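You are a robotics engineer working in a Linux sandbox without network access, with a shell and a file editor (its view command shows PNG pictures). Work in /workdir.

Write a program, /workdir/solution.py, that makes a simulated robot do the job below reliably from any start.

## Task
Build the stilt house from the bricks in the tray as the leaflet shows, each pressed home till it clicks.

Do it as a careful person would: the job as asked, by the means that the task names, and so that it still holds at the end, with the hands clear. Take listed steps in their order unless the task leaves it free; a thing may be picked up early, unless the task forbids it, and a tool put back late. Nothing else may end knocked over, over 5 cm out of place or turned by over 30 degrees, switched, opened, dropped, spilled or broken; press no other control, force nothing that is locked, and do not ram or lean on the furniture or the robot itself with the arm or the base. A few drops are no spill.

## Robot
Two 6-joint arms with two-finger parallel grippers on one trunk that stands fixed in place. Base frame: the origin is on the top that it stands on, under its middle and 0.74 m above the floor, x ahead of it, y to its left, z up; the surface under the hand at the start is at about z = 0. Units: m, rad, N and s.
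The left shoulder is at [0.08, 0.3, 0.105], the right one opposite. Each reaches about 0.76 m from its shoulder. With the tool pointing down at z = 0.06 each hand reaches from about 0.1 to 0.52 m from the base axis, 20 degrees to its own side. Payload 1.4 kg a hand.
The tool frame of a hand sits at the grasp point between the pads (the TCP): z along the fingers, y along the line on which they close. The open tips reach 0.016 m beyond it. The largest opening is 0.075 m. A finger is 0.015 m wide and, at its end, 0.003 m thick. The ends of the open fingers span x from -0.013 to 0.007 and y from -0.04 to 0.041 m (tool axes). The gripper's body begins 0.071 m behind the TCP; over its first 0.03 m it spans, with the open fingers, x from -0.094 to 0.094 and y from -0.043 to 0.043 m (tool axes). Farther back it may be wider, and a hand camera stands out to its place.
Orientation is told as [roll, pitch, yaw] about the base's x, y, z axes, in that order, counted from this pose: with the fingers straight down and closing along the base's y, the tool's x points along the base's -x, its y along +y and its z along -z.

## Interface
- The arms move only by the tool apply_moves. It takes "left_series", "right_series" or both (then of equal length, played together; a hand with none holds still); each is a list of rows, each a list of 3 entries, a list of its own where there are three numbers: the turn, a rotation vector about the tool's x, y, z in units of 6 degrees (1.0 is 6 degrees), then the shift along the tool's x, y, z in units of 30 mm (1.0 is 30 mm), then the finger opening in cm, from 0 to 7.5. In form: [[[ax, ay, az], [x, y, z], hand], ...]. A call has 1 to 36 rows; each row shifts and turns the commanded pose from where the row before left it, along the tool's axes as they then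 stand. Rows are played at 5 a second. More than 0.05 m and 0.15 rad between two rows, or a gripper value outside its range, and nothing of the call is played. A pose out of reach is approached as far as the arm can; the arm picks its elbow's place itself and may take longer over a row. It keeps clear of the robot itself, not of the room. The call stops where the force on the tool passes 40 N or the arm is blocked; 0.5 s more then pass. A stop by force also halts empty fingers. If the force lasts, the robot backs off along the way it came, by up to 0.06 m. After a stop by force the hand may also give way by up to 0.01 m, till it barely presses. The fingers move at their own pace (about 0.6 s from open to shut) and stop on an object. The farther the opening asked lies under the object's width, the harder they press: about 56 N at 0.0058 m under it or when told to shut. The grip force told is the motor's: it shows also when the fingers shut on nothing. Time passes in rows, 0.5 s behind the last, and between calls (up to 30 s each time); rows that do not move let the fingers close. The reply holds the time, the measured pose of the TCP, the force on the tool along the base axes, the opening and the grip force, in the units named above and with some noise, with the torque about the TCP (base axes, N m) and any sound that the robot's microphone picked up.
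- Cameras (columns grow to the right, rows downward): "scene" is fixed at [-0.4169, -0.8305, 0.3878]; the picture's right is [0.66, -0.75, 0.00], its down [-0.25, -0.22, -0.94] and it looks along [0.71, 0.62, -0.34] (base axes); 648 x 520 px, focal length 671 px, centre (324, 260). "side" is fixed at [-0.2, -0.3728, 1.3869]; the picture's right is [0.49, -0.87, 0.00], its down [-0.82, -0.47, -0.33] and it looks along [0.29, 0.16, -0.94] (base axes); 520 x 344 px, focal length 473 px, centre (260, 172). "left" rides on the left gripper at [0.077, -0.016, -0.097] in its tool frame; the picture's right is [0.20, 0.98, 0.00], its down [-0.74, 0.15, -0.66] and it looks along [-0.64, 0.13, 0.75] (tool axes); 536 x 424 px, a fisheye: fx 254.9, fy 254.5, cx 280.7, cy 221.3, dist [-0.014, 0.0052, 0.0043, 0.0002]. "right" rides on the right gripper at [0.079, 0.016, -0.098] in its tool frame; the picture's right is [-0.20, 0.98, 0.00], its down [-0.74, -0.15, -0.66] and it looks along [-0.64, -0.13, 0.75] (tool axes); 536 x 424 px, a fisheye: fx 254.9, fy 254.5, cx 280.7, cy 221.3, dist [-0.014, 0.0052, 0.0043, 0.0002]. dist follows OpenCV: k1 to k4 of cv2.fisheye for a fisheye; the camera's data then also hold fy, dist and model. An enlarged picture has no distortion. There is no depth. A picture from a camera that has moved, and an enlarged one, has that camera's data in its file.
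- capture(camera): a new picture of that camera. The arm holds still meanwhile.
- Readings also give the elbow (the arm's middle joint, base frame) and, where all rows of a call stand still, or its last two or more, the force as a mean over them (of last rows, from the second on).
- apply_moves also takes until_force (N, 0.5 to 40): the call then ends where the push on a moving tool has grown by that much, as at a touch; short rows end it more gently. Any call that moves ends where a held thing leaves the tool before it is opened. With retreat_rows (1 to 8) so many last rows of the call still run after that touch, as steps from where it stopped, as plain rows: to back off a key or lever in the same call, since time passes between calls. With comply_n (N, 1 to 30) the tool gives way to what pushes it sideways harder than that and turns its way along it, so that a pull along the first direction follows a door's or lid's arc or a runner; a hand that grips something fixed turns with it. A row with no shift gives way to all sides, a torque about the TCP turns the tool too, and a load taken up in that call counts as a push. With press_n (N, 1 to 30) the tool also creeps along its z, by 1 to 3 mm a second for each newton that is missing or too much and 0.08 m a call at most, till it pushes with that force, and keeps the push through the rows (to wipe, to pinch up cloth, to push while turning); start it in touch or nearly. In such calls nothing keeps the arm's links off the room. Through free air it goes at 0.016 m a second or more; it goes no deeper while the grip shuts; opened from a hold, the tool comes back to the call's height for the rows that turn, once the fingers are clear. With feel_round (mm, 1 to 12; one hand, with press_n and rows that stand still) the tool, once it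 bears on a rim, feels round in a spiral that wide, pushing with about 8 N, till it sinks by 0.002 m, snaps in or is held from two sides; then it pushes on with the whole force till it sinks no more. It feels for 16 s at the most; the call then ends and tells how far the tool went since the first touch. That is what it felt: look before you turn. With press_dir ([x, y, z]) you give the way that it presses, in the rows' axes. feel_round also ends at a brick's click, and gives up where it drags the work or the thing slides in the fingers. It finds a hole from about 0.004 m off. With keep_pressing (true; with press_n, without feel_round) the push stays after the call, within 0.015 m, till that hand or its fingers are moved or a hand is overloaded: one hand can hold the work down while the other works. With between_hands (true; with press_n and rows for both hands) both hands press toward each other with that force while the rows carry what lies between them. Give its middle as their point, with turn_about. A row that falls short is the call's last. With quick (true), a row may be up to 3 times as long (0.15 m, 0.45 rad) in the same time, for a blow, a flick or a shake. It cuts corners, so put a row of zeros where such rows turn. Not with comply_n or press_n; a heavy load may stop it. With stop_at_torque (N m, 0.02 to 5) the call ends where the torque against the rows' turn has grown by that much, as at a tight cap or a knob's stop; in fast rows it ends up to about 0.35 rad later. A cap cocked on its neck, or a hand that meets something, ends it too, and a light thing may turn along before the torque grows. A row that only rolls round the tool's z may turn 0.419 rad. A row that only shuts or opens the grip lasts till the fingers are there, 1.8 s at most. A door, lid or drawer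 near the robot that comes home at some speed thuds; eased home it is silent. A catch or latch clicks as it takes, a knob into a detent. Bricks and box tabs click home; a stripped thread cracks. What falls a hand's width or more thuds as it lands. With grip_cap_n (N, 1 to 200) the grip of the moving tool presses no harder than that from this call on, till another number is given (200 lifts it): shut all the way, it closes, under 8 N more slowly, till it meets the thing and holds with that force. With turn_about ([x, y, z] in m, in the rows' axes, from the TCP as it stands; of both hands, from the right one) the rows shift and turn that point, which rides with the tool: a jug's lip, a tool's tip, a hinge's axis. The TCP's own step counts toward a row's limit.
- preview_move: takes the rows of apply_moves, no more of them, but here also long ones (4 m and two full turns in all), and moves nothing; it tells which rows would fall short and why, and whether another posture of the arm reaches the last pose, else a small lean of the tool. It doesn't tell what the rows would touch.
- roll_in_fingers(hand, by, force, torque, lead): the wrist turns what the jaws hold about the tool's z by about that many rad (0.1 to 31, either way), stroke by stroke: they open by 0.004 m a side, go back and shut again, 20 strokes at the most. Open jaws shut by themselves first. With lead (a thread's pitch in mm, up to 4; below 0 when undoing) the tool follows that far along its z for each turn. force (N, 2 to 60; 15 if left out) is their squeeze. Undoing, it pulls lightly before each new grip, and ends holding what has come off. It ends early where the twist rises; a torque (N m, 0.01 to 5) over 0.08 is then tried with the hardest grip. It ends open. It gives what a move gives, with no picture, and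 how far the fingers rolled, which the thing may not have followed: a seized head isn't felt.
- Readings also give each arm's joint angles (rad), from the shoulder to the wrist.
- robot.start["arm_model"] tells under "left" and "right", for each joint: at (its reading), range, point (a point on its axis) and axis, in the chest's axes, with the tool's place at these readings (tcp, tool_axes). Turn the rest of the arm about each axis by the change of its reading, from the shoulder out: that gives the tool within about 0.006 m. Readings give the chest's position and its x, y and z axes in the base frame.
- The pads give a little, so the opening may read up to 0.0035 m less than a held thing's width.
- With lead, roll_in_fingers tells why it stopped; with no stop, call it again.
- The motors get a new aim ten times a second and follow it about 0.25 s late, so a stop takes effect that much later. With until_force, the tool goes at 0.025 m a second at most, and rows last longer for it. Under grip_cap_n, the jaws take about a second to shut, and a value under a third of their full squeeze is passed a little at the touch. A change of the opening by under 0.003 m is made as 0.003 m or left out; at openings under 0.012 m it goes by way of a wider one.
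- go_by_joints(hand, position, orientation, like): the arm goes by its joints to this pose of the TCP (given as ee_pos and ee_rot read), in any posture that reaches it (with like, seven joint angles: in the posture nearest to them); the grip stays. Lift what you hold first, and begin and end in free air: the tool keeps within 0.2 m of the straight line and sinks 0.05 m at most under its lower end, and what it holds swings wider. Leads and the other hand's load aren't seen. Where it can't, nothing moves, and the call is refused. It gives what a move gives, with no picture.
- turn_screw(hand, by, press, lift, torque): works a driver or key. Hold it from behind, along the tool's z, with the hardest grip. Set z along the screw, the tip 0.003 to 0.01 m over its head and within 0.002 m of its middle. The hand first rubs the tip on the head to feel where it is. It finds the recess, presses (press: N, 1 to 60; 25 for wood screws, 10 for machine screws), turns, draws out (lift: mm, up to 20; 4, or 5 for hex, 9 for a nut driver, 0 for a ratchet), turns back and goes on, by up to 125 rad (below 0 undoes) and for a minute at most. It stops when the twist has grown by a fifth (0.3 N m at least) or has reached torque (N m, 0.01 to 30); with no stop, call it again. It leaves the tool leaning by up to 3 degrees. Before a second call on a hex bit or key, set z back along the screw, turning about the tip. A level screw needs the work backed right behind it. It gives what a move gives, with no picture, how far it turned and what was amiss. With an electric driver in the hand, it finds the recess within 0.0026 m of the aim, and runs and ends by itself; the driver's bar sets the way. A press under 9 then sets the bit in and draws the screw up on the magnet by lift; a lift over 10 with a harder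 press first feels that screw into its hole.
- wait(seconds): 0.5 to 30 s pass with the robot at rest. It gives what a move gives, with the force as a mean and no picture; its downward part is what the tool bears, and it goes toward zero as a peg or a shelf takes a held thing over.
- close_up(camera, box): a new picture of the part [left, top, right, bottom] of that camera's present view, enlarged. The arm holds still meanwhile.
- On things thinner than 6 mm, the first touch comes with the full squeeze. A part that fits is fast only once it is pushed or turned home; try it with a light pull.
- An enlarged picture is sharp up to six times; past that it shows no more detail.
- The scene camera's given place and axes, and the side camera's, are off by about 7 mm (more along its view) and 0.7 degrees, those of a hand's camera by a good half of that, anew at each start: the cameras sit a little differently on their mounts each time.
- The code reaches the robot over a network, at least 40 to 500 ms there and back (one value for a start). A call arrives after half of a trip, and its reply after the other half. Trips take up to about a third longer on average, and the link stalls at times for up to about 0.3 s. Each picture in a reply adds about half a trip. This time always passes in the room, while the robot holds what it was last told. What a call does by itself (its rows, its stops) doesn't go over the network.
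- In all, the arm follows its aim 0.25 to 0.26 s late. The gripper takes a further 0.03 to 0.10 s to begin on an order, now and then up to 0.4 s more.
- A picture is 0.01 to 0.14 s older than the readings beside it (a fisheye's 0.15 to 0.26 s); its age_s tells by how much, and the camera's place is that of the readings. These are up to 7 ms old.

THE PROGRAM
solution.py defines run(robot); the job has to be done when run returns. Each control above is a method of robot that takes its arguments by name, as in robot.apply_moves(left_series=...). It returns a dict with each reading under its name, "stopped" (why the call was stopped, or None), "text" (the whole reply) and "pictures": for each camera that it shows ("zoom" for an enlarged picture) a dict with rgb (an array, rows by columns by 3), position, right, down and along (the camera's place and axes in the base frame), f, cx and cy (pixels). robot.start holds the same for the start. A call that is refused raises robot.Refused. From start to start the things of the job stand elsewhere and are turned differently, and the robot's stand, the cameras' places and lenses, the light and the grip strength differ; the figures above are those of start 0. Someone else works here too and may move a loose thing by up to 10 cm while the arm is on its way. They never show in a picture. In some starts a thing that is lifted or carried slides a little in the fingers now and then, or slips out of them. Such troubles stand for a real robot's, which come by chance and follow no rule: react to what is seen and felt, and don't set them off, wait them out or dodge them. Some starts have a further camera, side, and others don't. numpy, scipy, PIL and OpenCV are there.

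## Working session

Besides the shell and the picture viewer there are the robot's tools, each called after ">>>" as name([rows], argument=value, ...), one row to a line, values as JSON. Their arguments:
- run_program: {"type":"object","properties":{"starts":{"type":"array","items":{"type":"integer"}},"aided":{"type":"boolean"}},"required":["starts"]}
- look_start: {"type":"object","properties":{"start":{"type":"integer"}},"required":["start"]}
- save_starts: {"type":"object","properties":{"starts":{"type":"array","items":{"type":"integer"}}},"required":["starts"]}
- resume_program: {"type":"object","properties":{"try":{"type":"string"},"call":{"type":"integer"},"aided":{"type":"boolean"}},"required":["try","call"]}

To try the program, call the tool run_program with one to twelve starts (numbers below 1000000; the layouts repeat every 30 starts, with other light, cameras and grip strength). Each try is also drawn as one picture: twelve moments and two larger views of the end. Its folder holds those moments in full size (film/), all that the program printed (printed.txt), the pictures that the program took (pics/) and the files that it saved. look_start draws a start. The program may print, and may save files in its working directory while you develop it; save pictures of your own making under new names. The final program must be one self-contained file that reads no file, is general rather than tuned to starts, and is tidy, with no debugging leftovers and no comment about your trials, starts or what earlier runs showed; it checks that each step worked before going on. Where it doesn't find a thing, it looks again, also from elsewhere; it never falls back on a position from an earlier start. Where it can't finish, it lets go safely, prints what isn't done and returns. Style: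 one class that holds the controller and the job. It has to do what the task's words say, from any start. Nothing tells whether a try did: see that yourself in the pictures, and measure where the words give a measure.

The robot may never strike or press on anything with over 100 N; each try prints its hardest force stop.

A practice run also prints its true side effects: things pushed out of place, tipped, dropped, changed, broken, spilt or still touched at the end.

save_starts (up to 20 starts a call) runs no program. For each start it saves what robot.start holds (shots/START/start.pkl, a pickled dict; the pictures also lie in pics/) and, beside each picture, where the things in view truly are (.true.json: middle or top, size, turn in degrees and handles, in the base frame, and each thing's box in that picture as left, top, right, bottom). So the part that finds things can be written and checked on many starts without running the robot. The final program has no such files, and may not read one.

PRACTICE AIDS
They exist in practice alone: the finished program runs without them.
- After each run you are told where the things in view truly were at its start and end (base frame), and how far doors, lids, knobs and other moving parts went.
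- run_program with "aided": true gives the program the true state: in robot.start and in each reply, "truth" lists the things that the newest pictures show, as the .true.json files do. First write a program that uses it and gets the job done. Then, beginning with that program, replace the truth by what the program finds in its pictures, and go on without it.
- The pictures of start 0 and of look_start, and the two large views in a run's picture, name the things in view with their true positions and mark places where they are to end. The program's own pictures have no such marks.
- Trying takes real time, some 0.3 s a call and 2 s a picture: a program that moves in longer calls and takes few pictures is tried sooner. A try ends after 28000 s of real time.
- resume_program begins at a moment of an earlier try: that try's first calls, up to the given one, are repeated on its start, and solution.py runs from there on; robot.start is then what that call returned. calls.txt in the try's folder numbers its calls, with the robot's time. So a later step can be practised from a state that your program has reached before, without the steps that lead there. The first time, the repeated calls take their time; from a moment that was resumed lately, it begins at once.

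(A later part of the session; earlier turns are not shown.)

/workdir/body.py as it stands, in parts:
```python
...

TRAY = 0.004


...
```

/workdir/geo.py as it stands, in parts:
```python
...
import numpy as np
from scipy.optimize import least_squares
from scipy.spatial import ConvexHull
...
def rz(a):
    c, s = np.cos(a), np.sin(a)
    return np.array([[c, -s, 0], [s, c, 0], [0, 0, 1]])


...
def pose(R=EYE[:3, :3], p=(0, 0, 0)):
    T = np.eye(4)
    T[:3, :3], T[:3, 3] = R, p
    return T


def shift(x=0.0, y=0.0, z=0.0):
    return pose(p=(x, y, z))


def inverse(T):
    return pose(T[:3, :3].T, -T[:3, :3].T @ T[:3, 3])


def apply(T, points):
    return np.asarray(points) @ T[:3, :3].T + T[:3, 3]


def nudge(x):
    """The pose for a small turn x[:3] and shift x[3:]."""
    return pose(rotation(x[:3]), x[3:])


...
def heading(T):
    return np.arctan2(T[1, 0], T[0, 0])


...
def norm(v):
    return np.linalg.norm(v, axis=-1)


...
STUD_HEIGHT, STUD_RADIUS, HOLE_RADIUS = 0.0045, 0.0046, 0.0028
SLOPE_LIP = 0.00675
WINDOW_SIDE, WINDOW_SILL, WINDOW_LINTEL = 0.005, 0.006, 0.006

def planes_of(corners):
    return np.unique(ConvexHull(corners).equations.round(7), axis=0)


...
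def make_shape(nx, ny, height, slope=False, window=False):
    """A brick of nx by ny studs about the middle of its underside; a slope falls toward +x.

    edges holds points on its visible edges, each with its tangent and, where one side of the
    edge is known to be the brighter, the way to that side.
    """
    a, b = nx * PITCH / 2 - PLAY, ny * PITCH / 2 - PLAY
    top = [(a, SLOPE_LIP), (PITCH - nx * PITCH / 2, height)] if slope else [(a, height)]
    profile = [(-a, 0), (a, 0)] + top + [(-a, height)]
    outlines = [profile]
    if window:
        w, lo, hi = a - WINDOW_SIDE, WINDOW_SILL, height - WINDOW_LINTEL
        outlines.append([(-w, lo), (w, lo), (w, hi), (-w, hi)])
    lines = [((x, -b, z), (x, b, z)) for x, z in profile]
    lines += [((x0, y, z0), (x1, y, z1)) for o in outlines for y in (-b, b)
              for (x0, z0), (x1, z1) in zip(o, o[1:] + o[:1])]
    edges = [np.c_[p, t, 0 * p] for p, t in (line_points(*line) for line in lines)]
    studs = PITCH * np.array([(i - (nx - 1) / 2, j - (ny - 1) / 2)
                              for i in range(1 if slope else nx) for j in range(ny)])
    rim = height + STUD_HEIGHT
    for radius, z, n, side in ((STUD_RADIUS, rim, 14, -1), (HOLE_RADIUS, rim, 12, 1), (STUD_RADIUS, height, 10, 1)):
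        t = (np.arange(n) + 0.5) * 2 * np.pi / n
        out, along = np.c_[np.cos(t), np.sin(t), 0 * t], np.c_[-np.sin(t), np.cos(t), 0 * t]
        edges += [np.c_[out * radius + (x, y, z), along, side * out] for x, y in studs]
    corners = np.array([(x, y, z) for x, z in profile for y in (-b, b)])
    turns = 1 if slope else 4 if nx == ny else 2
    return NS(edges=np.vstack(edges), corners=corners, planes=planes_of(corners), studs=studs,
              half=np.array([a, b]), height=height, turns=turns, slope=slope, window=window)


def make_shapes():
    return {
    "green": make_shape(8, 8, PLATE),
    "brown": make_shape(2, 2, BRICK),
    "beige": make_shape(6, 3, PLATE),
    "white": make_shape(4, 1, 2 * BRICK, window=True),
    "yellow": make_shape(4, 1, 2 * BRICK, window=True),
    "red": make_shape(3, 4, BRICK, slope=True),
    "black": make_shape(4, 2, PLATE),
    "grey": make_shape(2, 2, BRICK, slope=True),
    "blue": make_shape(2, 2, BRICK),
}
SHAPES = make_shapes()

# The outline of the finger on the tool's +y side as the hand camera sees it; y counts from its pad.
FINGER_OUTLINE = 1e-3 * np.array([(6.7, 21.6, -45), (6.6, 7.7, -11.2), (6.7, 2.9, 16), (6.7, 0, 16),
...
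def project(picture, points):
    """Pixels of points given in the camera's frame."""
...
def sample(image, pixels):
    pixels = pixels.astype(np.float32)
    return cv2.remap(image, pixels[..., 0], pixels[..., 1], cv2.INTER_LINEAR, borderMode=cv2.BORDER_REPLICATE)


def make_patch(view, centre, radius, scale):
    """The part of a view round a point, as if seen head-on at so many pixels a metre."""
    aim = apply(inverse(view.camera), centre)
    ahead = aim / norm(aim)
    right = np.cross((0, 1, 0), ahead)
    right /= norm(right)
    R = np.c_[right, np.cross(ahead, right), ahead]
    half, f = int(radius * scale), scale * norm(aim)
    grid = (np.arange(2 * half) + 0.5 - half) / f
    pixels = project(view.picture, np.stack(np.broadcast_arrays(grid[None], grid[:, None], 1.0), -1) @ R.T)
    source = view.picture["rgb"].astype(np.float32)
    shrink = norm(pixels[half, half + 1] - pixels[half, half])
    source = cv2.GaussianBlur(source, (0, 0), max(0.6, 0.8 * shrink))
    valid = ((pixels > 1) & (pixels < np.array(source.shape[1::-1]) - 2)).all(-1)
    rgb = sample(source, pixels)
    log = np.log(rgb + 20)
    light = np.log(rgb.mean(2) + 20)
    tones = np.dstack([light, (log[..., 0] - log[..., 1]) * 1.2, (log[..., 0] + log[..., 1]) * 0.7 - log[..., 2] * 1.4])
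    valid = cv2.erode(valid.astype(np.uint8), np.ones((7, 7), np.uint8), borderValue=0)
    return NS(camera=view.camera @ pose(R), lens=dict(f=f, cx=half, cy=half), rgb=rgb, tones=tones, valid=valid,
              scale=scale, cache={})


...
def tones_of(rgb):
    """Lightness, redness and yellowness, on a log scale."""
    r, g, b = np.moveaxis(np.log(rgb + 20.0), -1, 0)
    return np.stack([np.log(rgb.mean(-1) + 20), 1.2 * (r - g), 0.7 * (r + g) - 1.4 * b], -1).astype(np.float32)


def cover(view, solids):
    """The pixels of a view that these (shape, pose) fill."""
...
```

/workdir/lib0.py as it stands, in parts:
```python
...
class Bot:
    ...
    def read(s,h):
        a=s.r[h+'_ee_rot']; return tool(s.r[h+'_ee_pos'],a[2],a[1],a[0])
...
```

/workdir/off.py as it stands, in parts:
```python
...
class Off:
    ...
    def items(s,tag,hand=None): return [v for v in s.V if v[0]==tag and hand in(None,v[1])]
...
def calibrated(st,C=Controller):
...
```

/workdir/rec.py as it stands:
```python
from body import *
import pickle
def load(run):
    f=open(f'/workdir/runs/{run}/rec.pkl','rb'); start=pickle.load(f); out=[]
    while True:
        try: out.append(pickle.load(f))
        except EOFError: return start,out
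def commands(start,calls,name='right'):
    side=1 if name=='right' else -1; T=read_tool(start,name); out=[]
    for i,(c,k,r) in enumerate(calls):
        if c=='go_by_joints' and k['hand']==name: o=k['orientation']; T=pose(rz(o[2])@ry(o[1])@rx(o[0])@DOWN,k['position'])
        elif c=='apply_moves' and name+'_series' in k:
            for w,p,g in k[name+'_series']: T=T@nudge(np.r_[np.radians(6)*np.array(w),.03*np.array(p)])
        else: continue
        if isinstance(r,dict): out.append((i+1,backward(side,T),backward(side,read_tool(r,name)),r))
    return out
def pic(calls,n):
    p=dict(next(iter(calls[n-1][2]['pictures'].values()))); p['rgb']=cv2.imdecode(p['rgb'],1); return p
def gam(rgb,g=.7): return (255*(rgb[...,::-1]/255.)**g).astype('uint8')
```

View /workdir/v/a.png

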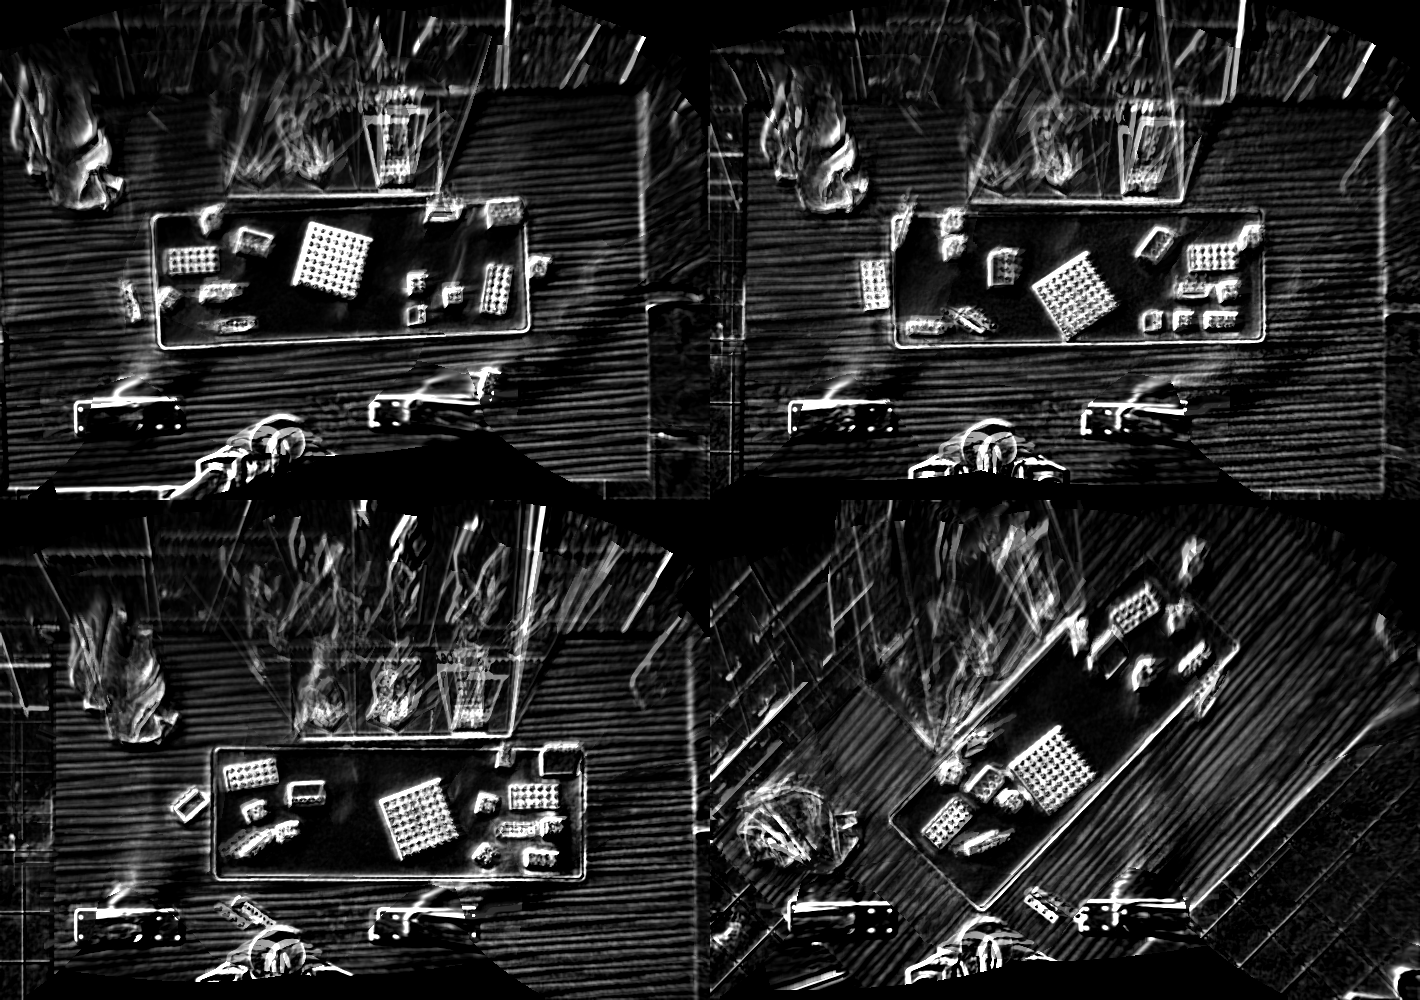

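```bash
cd /workdir && python3 - <<'E'
s=open('geo.py').read()
# tidy: shapes
s=s.replace('''def make_shapes():
    return {
''','''SHAPES = {
''').replace('''}
SHAPES = make_shapes()
''','''}
# Lightness, redness and yellowness against the tray's, and their spreads; the last two are tray and table.
COLOURS = np.array([(-1.25, -1.0, 0.0), (-1.35, 0.39, 0.36), (-0.35, 0.1, 0.29), (-0.1, -0.04, -0.16),
                    (-0.55, 0.36, 1.37), (-0.85, 1.48, 0.8), (-1.75, -0.08, -0.31), (-0.6, -0.05, -0.22),
                    (-1.0, -0.55, -1.45), (-0.2, 0.01, 0.02), (-0.3, 0.1, 0.08)])
COLOUR_SPREADS = np.array([(0.4, 0.3, 0.15), (0.3, 0.13, 0.22), (0.4, 0.06, 0.09), (0.22, 0.05, 0.07),
                           (0.35, 0.12, 0.35), (0.35, 0.35, 0.25), (0.2, 0.08, 0.12), (0.3, 0.05, 0.07),
                           (0.35, 0.2, 0.35), (0.4, 0.05, 0.07), (0.4, 0.06, 0.08)])
''')
s=s.replace('''    log = np.log(rgb + 20)
    light = np.log(rgb.mean(2) + 20)
    tones = np.dstack([light, (log[..., 0] - log[..., 1]) * 1.2, (log[..., 0] + log[..., 1]) * 0.7 - log[..., 2] * 1.4])
''','').replace("rgb=rgb, tones=tones, valid=valid","rgb=rgb, tones=tones_of(rgb), valid=valid")
s=s.replace('''    return NS(edges=np.vstack(edges), corners=corners, planes=planes_of(corners), studs=studs,
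              half=np.array([a, b]), height=height, turns=turns, slope=slope, window=window)
''','''    tops = [(x + i * STUD_RADIUS, y + j * STUD_RADIUS, rim) for x, y in studs for i, j in ((1, 0), (-1, 0), (0, 1), (0, -1))]
    hull = np.vstack([corners, tops])
    return NS(edges=np.vstack(edges), corners=hull[ConvexHull(hull).vertices], planes=planes_of(corners), studs=studs,
              half=np.array([a, b]), height=height, turns=turns, slope=slope, window=window)
''')
s+='''

def usable(view, solids=()):
    """The pixels of a view that show neither the hand, these solids nor the lens's rim."""
    picture = view.picture
    free = 1 - cover(view, view.hand + list(solids))
    free[[0, -1]] = free[:, [0, -1]] = 0
    if "dist" in picture:
        free &= cv2.circle(0 * free, (int(picture["cx"]), int(picture["cy"])), int(picture["f"]), 1, -1)
    return cv2.erode(free, np.ones((7, 7), np.uint8))


def on_level(view, pixels, z):
    """Where the rays through these pixels meet a level plane."""
    picture = view.picture
    u = (np.reshape(pixels, (-1, 2)) + 0.5 - (picture["cx"], picture["cy"])) / (picture["f"], picture.get("fy", picture["f"]))
    if "dist" in picture:
        u = cv2.fisheye.undistortPoints(u[None], np.eye(3), np.array(picture["dist"], float))[0]
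    rays = np.c_[u, np.ones(len(u))] @ view.camera[:3, :3].T
    return view.camera[:3, 3] + rays * (z - view.camera[2, 3]) / np.minimum(rays[:, 2:], -0.05)


def colour_names(view, white):
    """For each pixel, the number of the likeliest colour."""
    tones = tones_of(cv2.GaussianBlur(view.picture["rgb"], (0, 0), 1.2)) - white
    costs = [(((tones - colour) / spread) ** 2).sum(2) + np.log(spread).sum()
             for colour, spread in zip(COLOURS.astype(np.float32), COLOUR_SPREADS.astype(np.float32))]
    return np.argmin(costs, 0)


def blobs(mask, least):
    """The outlines of a mask's patches of at least so many pixels, the largest first."""
    mask = cv2.morphologyEx(mask.astype(np.uint8), cv2.MORPH_OPEN, np.ones((3, 3), np.uint8))
    mask = cv2.morphologyEx(mask, cv2.MORPH_CLOSE, np.ones((5, 5), np.uint8))
    outlines = cv2.findContours(mask, cv2.RETR_EXTERNAL, cv2.CHAIN_APPROX_NONE)[0]
    return sorted((o[:, 0] for o in outlines if cv2.contourArea(o) >= least), key=cv2.contourArea, reverse=True)


def green_patches(view):
    """Outlines of the green patches that have about the base plate's size, each with a pose for it."""
    found = []
    for outline in blobs((tones_of(view.picture["rgb"])[..., 1] < -0.35) * usable(view), 300):
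        flat = on_level(view, outline, 0.01)[:, :2].astype(np.float32)
        middle, size, angle = cv2.minAreaRect(flat)
        misfit = np.abs(np.log(np.array(size) / 0.13 + 1e-6)).sum() + 2 - 2 * cv2.contourArea(flat) / (np.prod(size) + 1e-9)
        if misfit < 1.2:
            found.append((misfit, outline, pose(rz(np.radians(angle)), (*middle, TRAY))))
    return [f[1:] for f in sorted(found, key=lambda f: f[0])]


def fit_outline(view, shape, outline, guess):
    """The pose near a guess at which a shape has this outline in the picture."""
    t = np.arange(48) * np.pi / 24
    ways = np.array([np.cos(t), np.sin(t)])
    size = view.picture["f"] / norm(guess[:3, 3] - view.camera[:3, 3]) * 0.001

    def misses(x):
        pixels = project(view.picture, apply(inverse(view.camera) @ guess @ nudge(x), shape.corners))
        return np.r_[((pixels @ ways).max(0) - (outline @ ways).max(0)) / size, x / (0.06, 0.06, 0.1, 0.05, 0.05, 0.02)]

    return guess @ nudge(least_squares(misses, np.zeros(6), loss="cauchy", x_scale=0.01).x)


def find_tray(views):
    """The tray's pose, x toward its far side, and half size: the rectangle of its bright rim."""
    cell, corner = 0.002, np.array([-0.1, -0.9])
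    grid = np.stack(np.broadcast_arrays(corner[0] + cell * np.arange(520), corner[1] + cell * np.arange(760)[:, None], RIM), -1)
    total, weights = 0, 0.05
    for view in views:
        points = apply(inverse(view.camera), grid)
        pixels, steep = project(view.picture, points), view.camera[2, 3] / norm(points)
        light = cv2.GaussianBlur(sample(tones_of(view.picture["rgb"])[..., 0], pixels), (0, 0), 1)
        weight = cv2.erode(sample(usable(view), pixels), np.ones((5, 5))) * (steep > 0.3) * steep ** 2
        total += weight * np.minimum(cv2.morphologyEx(light, cv2.MORPH_TOPHAT, np.ones((6, 6))), 0.12)
        weights += weight
    ridges = cv2.GaussianBlur((total / weights).astype(np.float32), (0, 0), 1)
    ridges -= cv2.GaussianBlur(ridges, (0, 0), 6)
    t = np.linspace(-1, 1, 120)
    square = np.vstack([np.c_[t[::3], 0 * t[::3] + side] for side in (1, -1)] + [np.c_[0 * t + side, t] for side in (1, -1)])

    def rim(x):
        return (square * x[3:] @ rz(x[2])[:2, :2].T + x[:2] - corner) / cell

    coarse, found = np.pad(cv2.GaussianBlur(ridges, (0, 0), 1.5)[::2, ::2], 100), []
    for turn in np.radians(np.arange(-75, 75, 1.0)):
        stencil = np.zeros((201, 201), np.float32)
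        stencil[tuple(np.round(rim(np.r_[corner, turn, TRAY_HALF]) / 2 + 100).astype(int).T[::-1])] = 1
        _, score, _, at = cv2.minMaxLoc(cv2.matchTemplate(coarse, stencil, cv2.TM_CCORR))
        found.append((score, *(corner + 2 * cell * np.array(at)), turn))
    start = np.r_[max(found)[1:], TRAY_HALF]
    x = minimize(lambda x: -sample(ridges, rim(x)[None]).mean(), start, method="Nelder-Mead",
                 options=dict(initial_simplex=start + 0.003 * np.eye(6, 5))).x
    return pose(rz(x[2]), (x[0], x[1], 0)), x[3:]
'''
s=s.replace("import least_squares","import least_squares, minimize")
s=s.replace("WINDOW_SIDE, WINDOW_SILL,","TRAY, RIM, TRAY_HALF = 0.004, 0.011, np.array([0.132, 0.37])\nWINDOW_SIDE, WINDOW_SILL,",1)
open('geo.py','w').write(s)
s=open('body.py').read().replace("TRAY = 0.004\n","");open('body.py','w').write(s)
E
cat > t16.py <<'E'
from off import *
ims=[]
PAL=np.array([(40,140,40),(30,60,110),(130,190,215),(255,255,255),(0,220,250),(30,30,220),(0,0,0),(170,110,170),(200,80,20),(90,100,90),(70,80,100)],np.uint8)
for st in (33,44,49,54,59,42):
    o=calibrated(st); views=[o.view(v) for v in o.items('survey')]; t=time.process_time()
    T,h=find_tray(views); print(st,T[:2,3]*1e3,np.degrees(heading(T)),h*1e3,'%.1fs'%(time.process_time()-t))
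    inside=apply(T,np.stack(np.broadcast_arrays(np.linspace(-.1,.1,15)[:,None],np.linspace(-.33,.33,40),TRAY),-1))
    W=[]
    for v in views:
        px=project(v.picture,apply(inverse(v.camera),inside)); ok=sample(usable(v),px)>0
        W.append(np.median(sample(tones_of(v.picture['rgb']),px)[ok],0) if ok.sum()>50 else np.full(3,np.nan))
    W=np.array(W); print(W.T)
    print([[tuple((P[:2,3]*1e3).round().astype(int).tolist()) for _,P in green_patches(v)] for v in views],o.c.base[:2,3])
    w=[np.nanmedian(W[:6],0),np.nanmedian(W[6:],0)]
    ims.append(np.hstack([PAL[colour_names(views[i],w[i>5])][:300]*usable(views[i])[:300,:,None] for i in(1,5,9)]))
cv2.imwrite('v/a.png',np.vstack(ims))
E
python3 t16.py
```

```text
33 [ 350.05 -123.7 ] 2.5530528514108934 [130.94 370.7 ] 0.7s
[[5.38 5.39 5.02 5.37 5.41 5.39  nan 5.25 5.15 5.19 5.11]
 [0.09 0.08 0.09 0.08 0.09 0.09  nan 0.14 0.14 0.13 0.16]
 [0.32 0.32 0.34 0.32 0.31 0.32  nan 0.34 0.33 0.34 0.39]]
[[], [(372, -110)], [(371, -110)], [(371, -111)], [(381, -113)], [], [], [], [], [(372, -106)], []] [ 0.37 -0.11]
44 [  79.56 -167.02] 0.8725476289495101 [130.97 372.91] 0.7s
[[4.85 5.06 5.2  5.22  nan  nan  nan  nan 5.21 5.13  nan]
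 [0.17 0.17 0.14 0.14  nan  nan  nan  nan 0.13 0.13  nan]
 [0.42 0.42 0.35 0.35  nan  nan  nan  nan 0.34 0.34  nan]]
[[], [(304, -178)], [(303, -178)], [(304, -179)], [(313, -182)], [], [], [], [(282, -193)], [(305, -176)], []] [ 0.3  -0.18]
49 [555.13 -35.25] 0.4160746811616651 [133.75 366.31] 0.7s
[[ nan 5.07 5.21 4.97 5.09 4.9   nan 5.09 5.07 5.09 4.98]
 [ nan 0.1  0.09 0.1  0.1  0.09  nan 0.18 0.18 0.11 0.18]
 [ nan 0.25 0.2  0.22 0.22 0.21  nan 0.42 0.42 0.3  0.42]]
[[(266, -307)], [(257, -285)], [(257, -284)], [], [], [], [], [], [(256, -284)], [(260, -280)], []] [ 0.26 -0.29]
54 [ 440.1  -139.35] 45.99371373110272 [132.83 369.78] 0.8s
[[5.37 5.39 5.28 5.21 5.31 5.38  nan 5.24 5.09 5.23  nan]
 [0.06 0.05 0.06 0.07 0.06 0.06  nan 0.1  0.1  0.09  nan]
 [0.22 0.23 0.24 0.25 0.23 0.23  nan 0.18 0.21 0.18  nan]]
[[], [(354, -132)], [(354, -133)], [(354, -133)], [(357, -134)], [], [], [], [], [(354, -129)], []] [ 0.35 -0.13]
59 [ 352.58 -406.45] -1.1343987525576997 [135.96 371.1 ] 0.7s
[[4.88 4.9  4.93 4.54 4.94 4.89  nan  nan 4.15 4.98  nan]
 [0.13 0.12 0.09 0.09 0.12 0.18  nan  nan 0.11 0.11  nan]
 [0.36 0.37 0.29 0.35 0.35 0.43  nan  nan 0.25 0.32  nan]]
[[], [(299, -179)], [(298, -177)], [(299, -179)], [(331, -189)], [], [], [], [], [(298, -175)], []] [ 0.3  -0.18]
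42 [ 329.03 -255.8 ] 0.010097877828226463 [130.97 369.44] 0.7s
[[5.27 5.1  5.07 5.03 5.22 5.11  nan 5.29 4.72 5.26  nan]
 [0.12 0.12 0.11 0.12 0.12 0.14  nan 0.13 0.13 0.13  nan]
 [0.33 0.35 0.35 0.35 0.33 0.35  nan 0.31 0.32 0.33  nan]]
[[], [(289, -217)], [(289, -217)], [(289, -217)], [(326, -220)], [], [], [], [(281, -219)], [(290, -214)], []] [ 0.29 -0.22]
```

View /workdir/v/a.png

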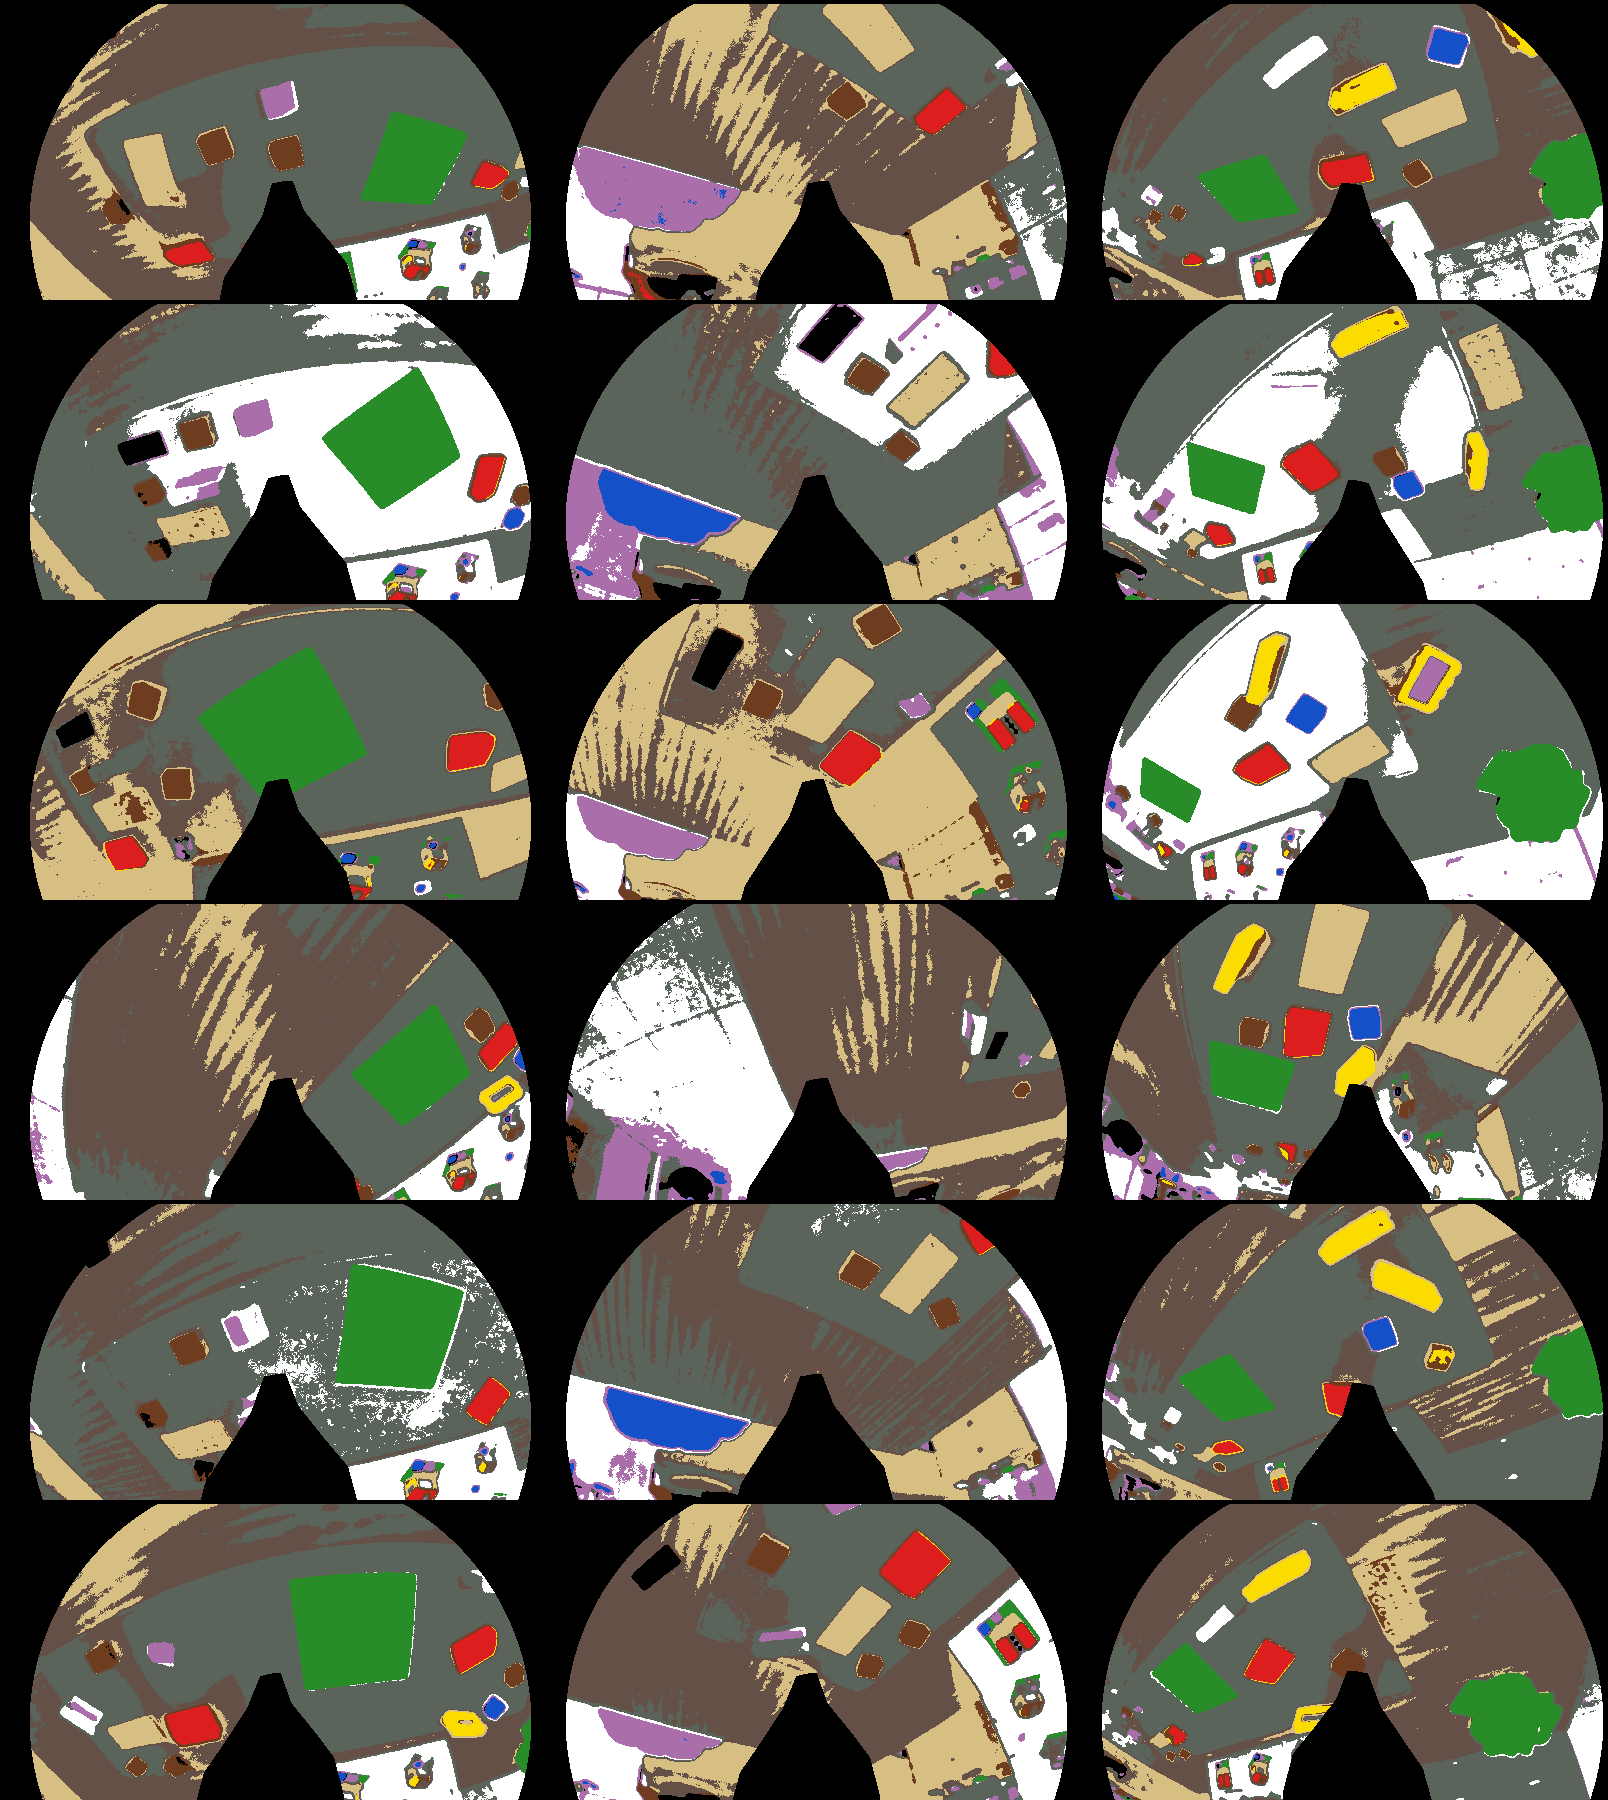

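```bash
cd /workdir && python3 - <<'E'
s=open('geo.py').read()
i=s.index("def find_tray")
s=s[:i]+'''def find_tray(views, inside):
    """The pose of the tray round a point, with x toward its far side, and its half size."""
    cell, count = 0.002, 340
    steps = cell * np.arange(-count, count + 1)
    grid = np.stack(np.broadcast_arrays(inside[0] + steps, inside[1] + steps[:, None], RIM), -1)
    total, weights = 0, 0.05
    for view in views:
        points = apply(inverse(view.camera), grid)
        pixels, steep = project(view.picture, points), view.camera[2, 3] / norm(points)
        light = cv2.GaussianBlur(sample(tones_of(view.picture["rgb"])[..., 0], pixels), (0, 0), 1)
        weight = cv2.erode(sample(usable(view), pixels), np.ones((5, 5))) * (steep > 0.3) * steep ** 2
        total += weight * np.minimum(cv2.morphologyEx(light, cv2.MORPH_TOPHAT, np.ones((6, 6))), 0.12)
        weights += weight
    ridges, (a, b) = (total / weights).astype(np.float32), np.round(TRAY_HALF / cell).astype(int)

    def best_at(degrees):
        turned = cv2.warpAffine(ridges, cv2.getRotationMatrix2D((count, count), degrees, 1), ridges.shape)
        sides = []
        for axis, run, away in ((1, (1, 2 * b), a), (0, (2 * a, 1), b)):
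            line = cv2.blur(turned, run)
            line = np.clip(line - np.maximum(np.roll(line, 4, axis), np.roll(line, -4, axis)), 0, 0.05)
            line = cv2.GaussianBlur(line, (0, 0), 1.5) + 0.003
            sides += [np.roll(line, k, axis)[count - b:count + b, count - a:count + a] for k in (away, -away)]
        _, score, _, at = cv2.minMaxLoc(np.prod(sides, 0))
        return score, degrees, cell * (at[0] - a), cell * (at[1] - b)

    rough = max(map(best_at, np.arange(-75, 75, 1.0)))[1]
    _, degrees, x, y = max(map(best_at, rough + np.arange(-0.8, 0.9, 0.2)))
    return pose(rz(np.radians(degrees)), (*inside[:2], 0)) @ shift(x, y)
'''
s=s.replace(", and its half size.",".").replace("least_squares, minimize","least_squares")
open('geo.py','w').write(s)
E
cat > t16.py <<'E'
from off import *
ims=[]
for st in (33,44,49,54,59,42):
    o=calibrated(st); views=[o.view(v) for v in o.items('survey')]; t=time.process_time()
    T=find_tray(views,o.c.base[:3,3]); print(st,T[:2,3]*1e3,np.degrees(heading(T)),'%.1fs'%(time.process_time()-t))
    row=[]
    for i in(1,5,9):
        v=views[i]; tn=tones_of(cv2.GaussianBlur(v.picture['rgb'],(0,0),.9))[...,0]
        e=np.sqrt(np.maximum(cv2.GaussianBlur(cv2.cornerMinEigenVal(tn,7,ksize=3),(0,0),2),0))
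        if st==33: print(np.percentile(e[usable(v)>0],[20,50,80,95]))
        im=cv2.applyColorMap(np.clip(e/.03*255,0,255).astype('uint8'),cv2.COLORMAP_JET)*usable(v)[...,None]
        q=np.linspace(-1,1,60)
        for P in [np.c_[q*0+s,q] for s in(1,-1)]+[np.c_[q,q*0+s] for s in(1,-1)]:
            for u in project(v.picture,apply(inverse(v.camera)@T,np.c_[P*TRAY_HALF,q*0+RIM])): cv2.circle(im,(int(u[0]),int(u[1])),1,(255,255,255),-1)
        row.append(im[:300])
    ims.append(np.hstack(row))
cv2.imwrite('v/a.png',np.vstack(ims))
E
python3 t16.py
```

```text
33 [ 349.28 -124.71] 2.5999999999999996 1.6s
[0.   0.01 0.05 0.12]
[0.   0.01 0.04 0.1 ]
[0.   0.01 0.04 0.09]
44 [ 340.22 -179.3 ] 0.7999999999999998 1.5s
49 [ 269.5  -241.47] -2.220446049250313e-16 1.3s
54 [ 428.43 -150.32] 45.800000000000004 1.3s
59 [ 342.68 -182.  ] 0.39999999999999974 1.4s
42 [ 329.32 -255.52] -2.220446049250313e-16 1.4s
```

View /workdir/v/a.png

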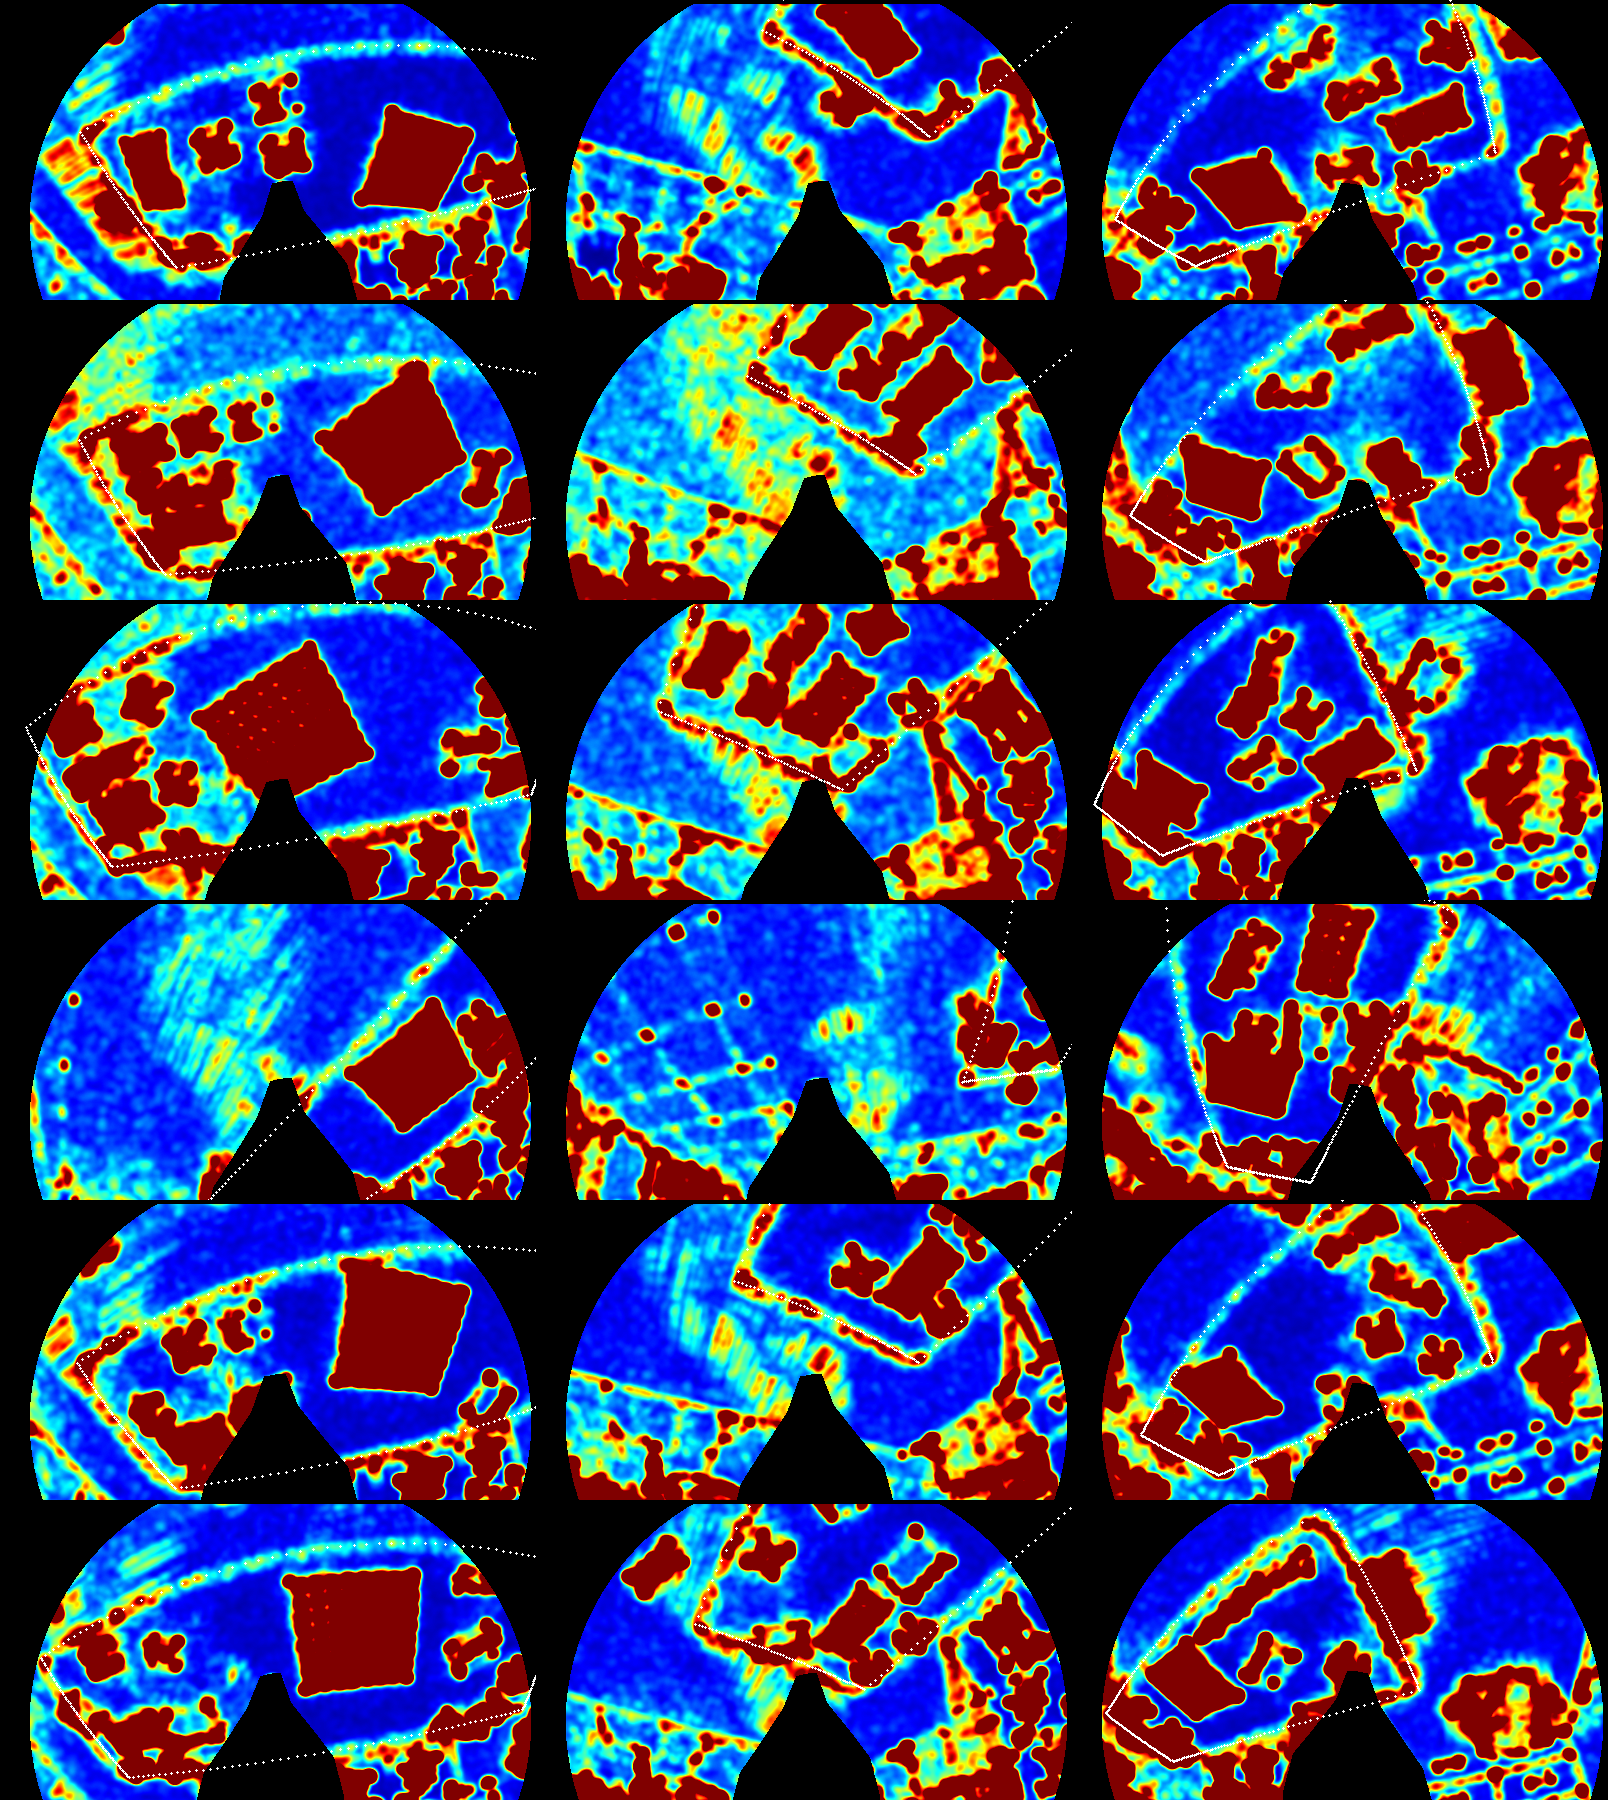

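```bash
cd /workdir && python3 - <<'E'
s=open('geo.py').read()
i=s.index("# Lightness, redness and yellowness against"); j=s.index("# The outline of the finger")
s=s[:i]+'''# Lightness, redness and yellowness of the kinds against what they lie on, then that itself; and their spreads.
COLOURS = np.array([(-1.28, -1.0, 0.04), (-1.29, 0.38, 0.37), (-0.29, 0.06, 0.27), (-0.05, -0.06, -0.16),
                    (-0.55, 0.35, 1.39), (-0.84, 1.47, 0.8), (-1.55, -0.1, -0.33), (-0.52, -0.06, -0.22),
                    (-1.02, -0.55, -1.43), (0, 0, 0)], np.float32)
COLOUR_SPREADS = np.array([(0.4, 0.3, 0.15), (0.3, 0.13, 0.24), (0.3, 0.06, 0.09), (0.22, 0.05, 0.07),
                           (0.35, 0.12, 0.35), (0.35, 0.35, 0.25), (0.27, 0.07, 0.12), (0.22, 0.05, 0.07),
                           (0.35, 0.2, 0.35), (0.35, 0.05, 0.06)], np.float32)

'''+s[j:]
i=s.index("def colour_names"); j=s.index("def blobs")
s=s[:i]+'''def colour_names(view, free):
    """For each pixel the number of the kind whose colour it has, and whether it lies among corners or studs."""
    tones = tones_of(cv2.GaussianBlur(view.picture["rgb"], (0, 0), 1.0))
    busy = cv2.GaussianBlur(cv2.cornerMinEigenVal(tones[..., 0].copy(), 7, ksize=3), (0, 0), 2) > 0.03 ** 2
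    plain, ground = (free > 0) & ~busy, np.median(tones[free > 0], 0)
    for tolerance in ((1.1, 0.15, 0.3), (0.4, 0.08, 0.1)):
        weight = plain * (np.abs(tones - ground) < tolerance).all(2)
        sums = cv2.resize(np.dstack([tones * weight[..., None], weight]).astype(np.float32), None, fx=0.25, fy=0.25,
                          interpolation=cv2.INTER_AREA)
        sums = cv2.GaussianBlur(sums, (0, 0), 4) + 0.03 * cv2.GaussianBlur(sums, (0, 0), 12)
        ground = cv2.resize(sums[..., :3] / (sums[..., 3:] + 1e-9), free.shape[::-1])
    costs = [(((tones - ground - colour) / spread) ** 2).sum(2) + np.log(spread).sum()
             for colour, spread in zip(COLOURS, COLOUR_SPREADS)]
    return np.argmin(costs, 0), busy


'''+s[j:]
open('geo.py','w').write(s)
E
cat > t16.py <<'E'
from off import *
ims=[]
PAL=np.array([(40,140,40),(30,60,110),(130,190,215),(255,255,255),(0,220,250),(30,30,220),(0,0,0),(170,110,170),(200,80,20),(90,100,90),(70,80,100)],np.uint8)
for st in (33,44,49,54,59,42):
    o=calibrated(st); views=[o.view(v) for v in o.items('survey')]; row=[]
    for i in(1,5,9):
        v=views[i]; t=time.process_time(); free=usable(v); n,busy=colour_names(v,free); n[(n==9)&busy]=10
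        row.append((PAL[n]*free[...,None])[:300])
    ims.append(np.hstack(row))
print(time.process_time()-t)
cv2.imwrite('v/a.png',np.vstack(ims))
E
python3 t16.py
```

```text
0.09006624500000004
```

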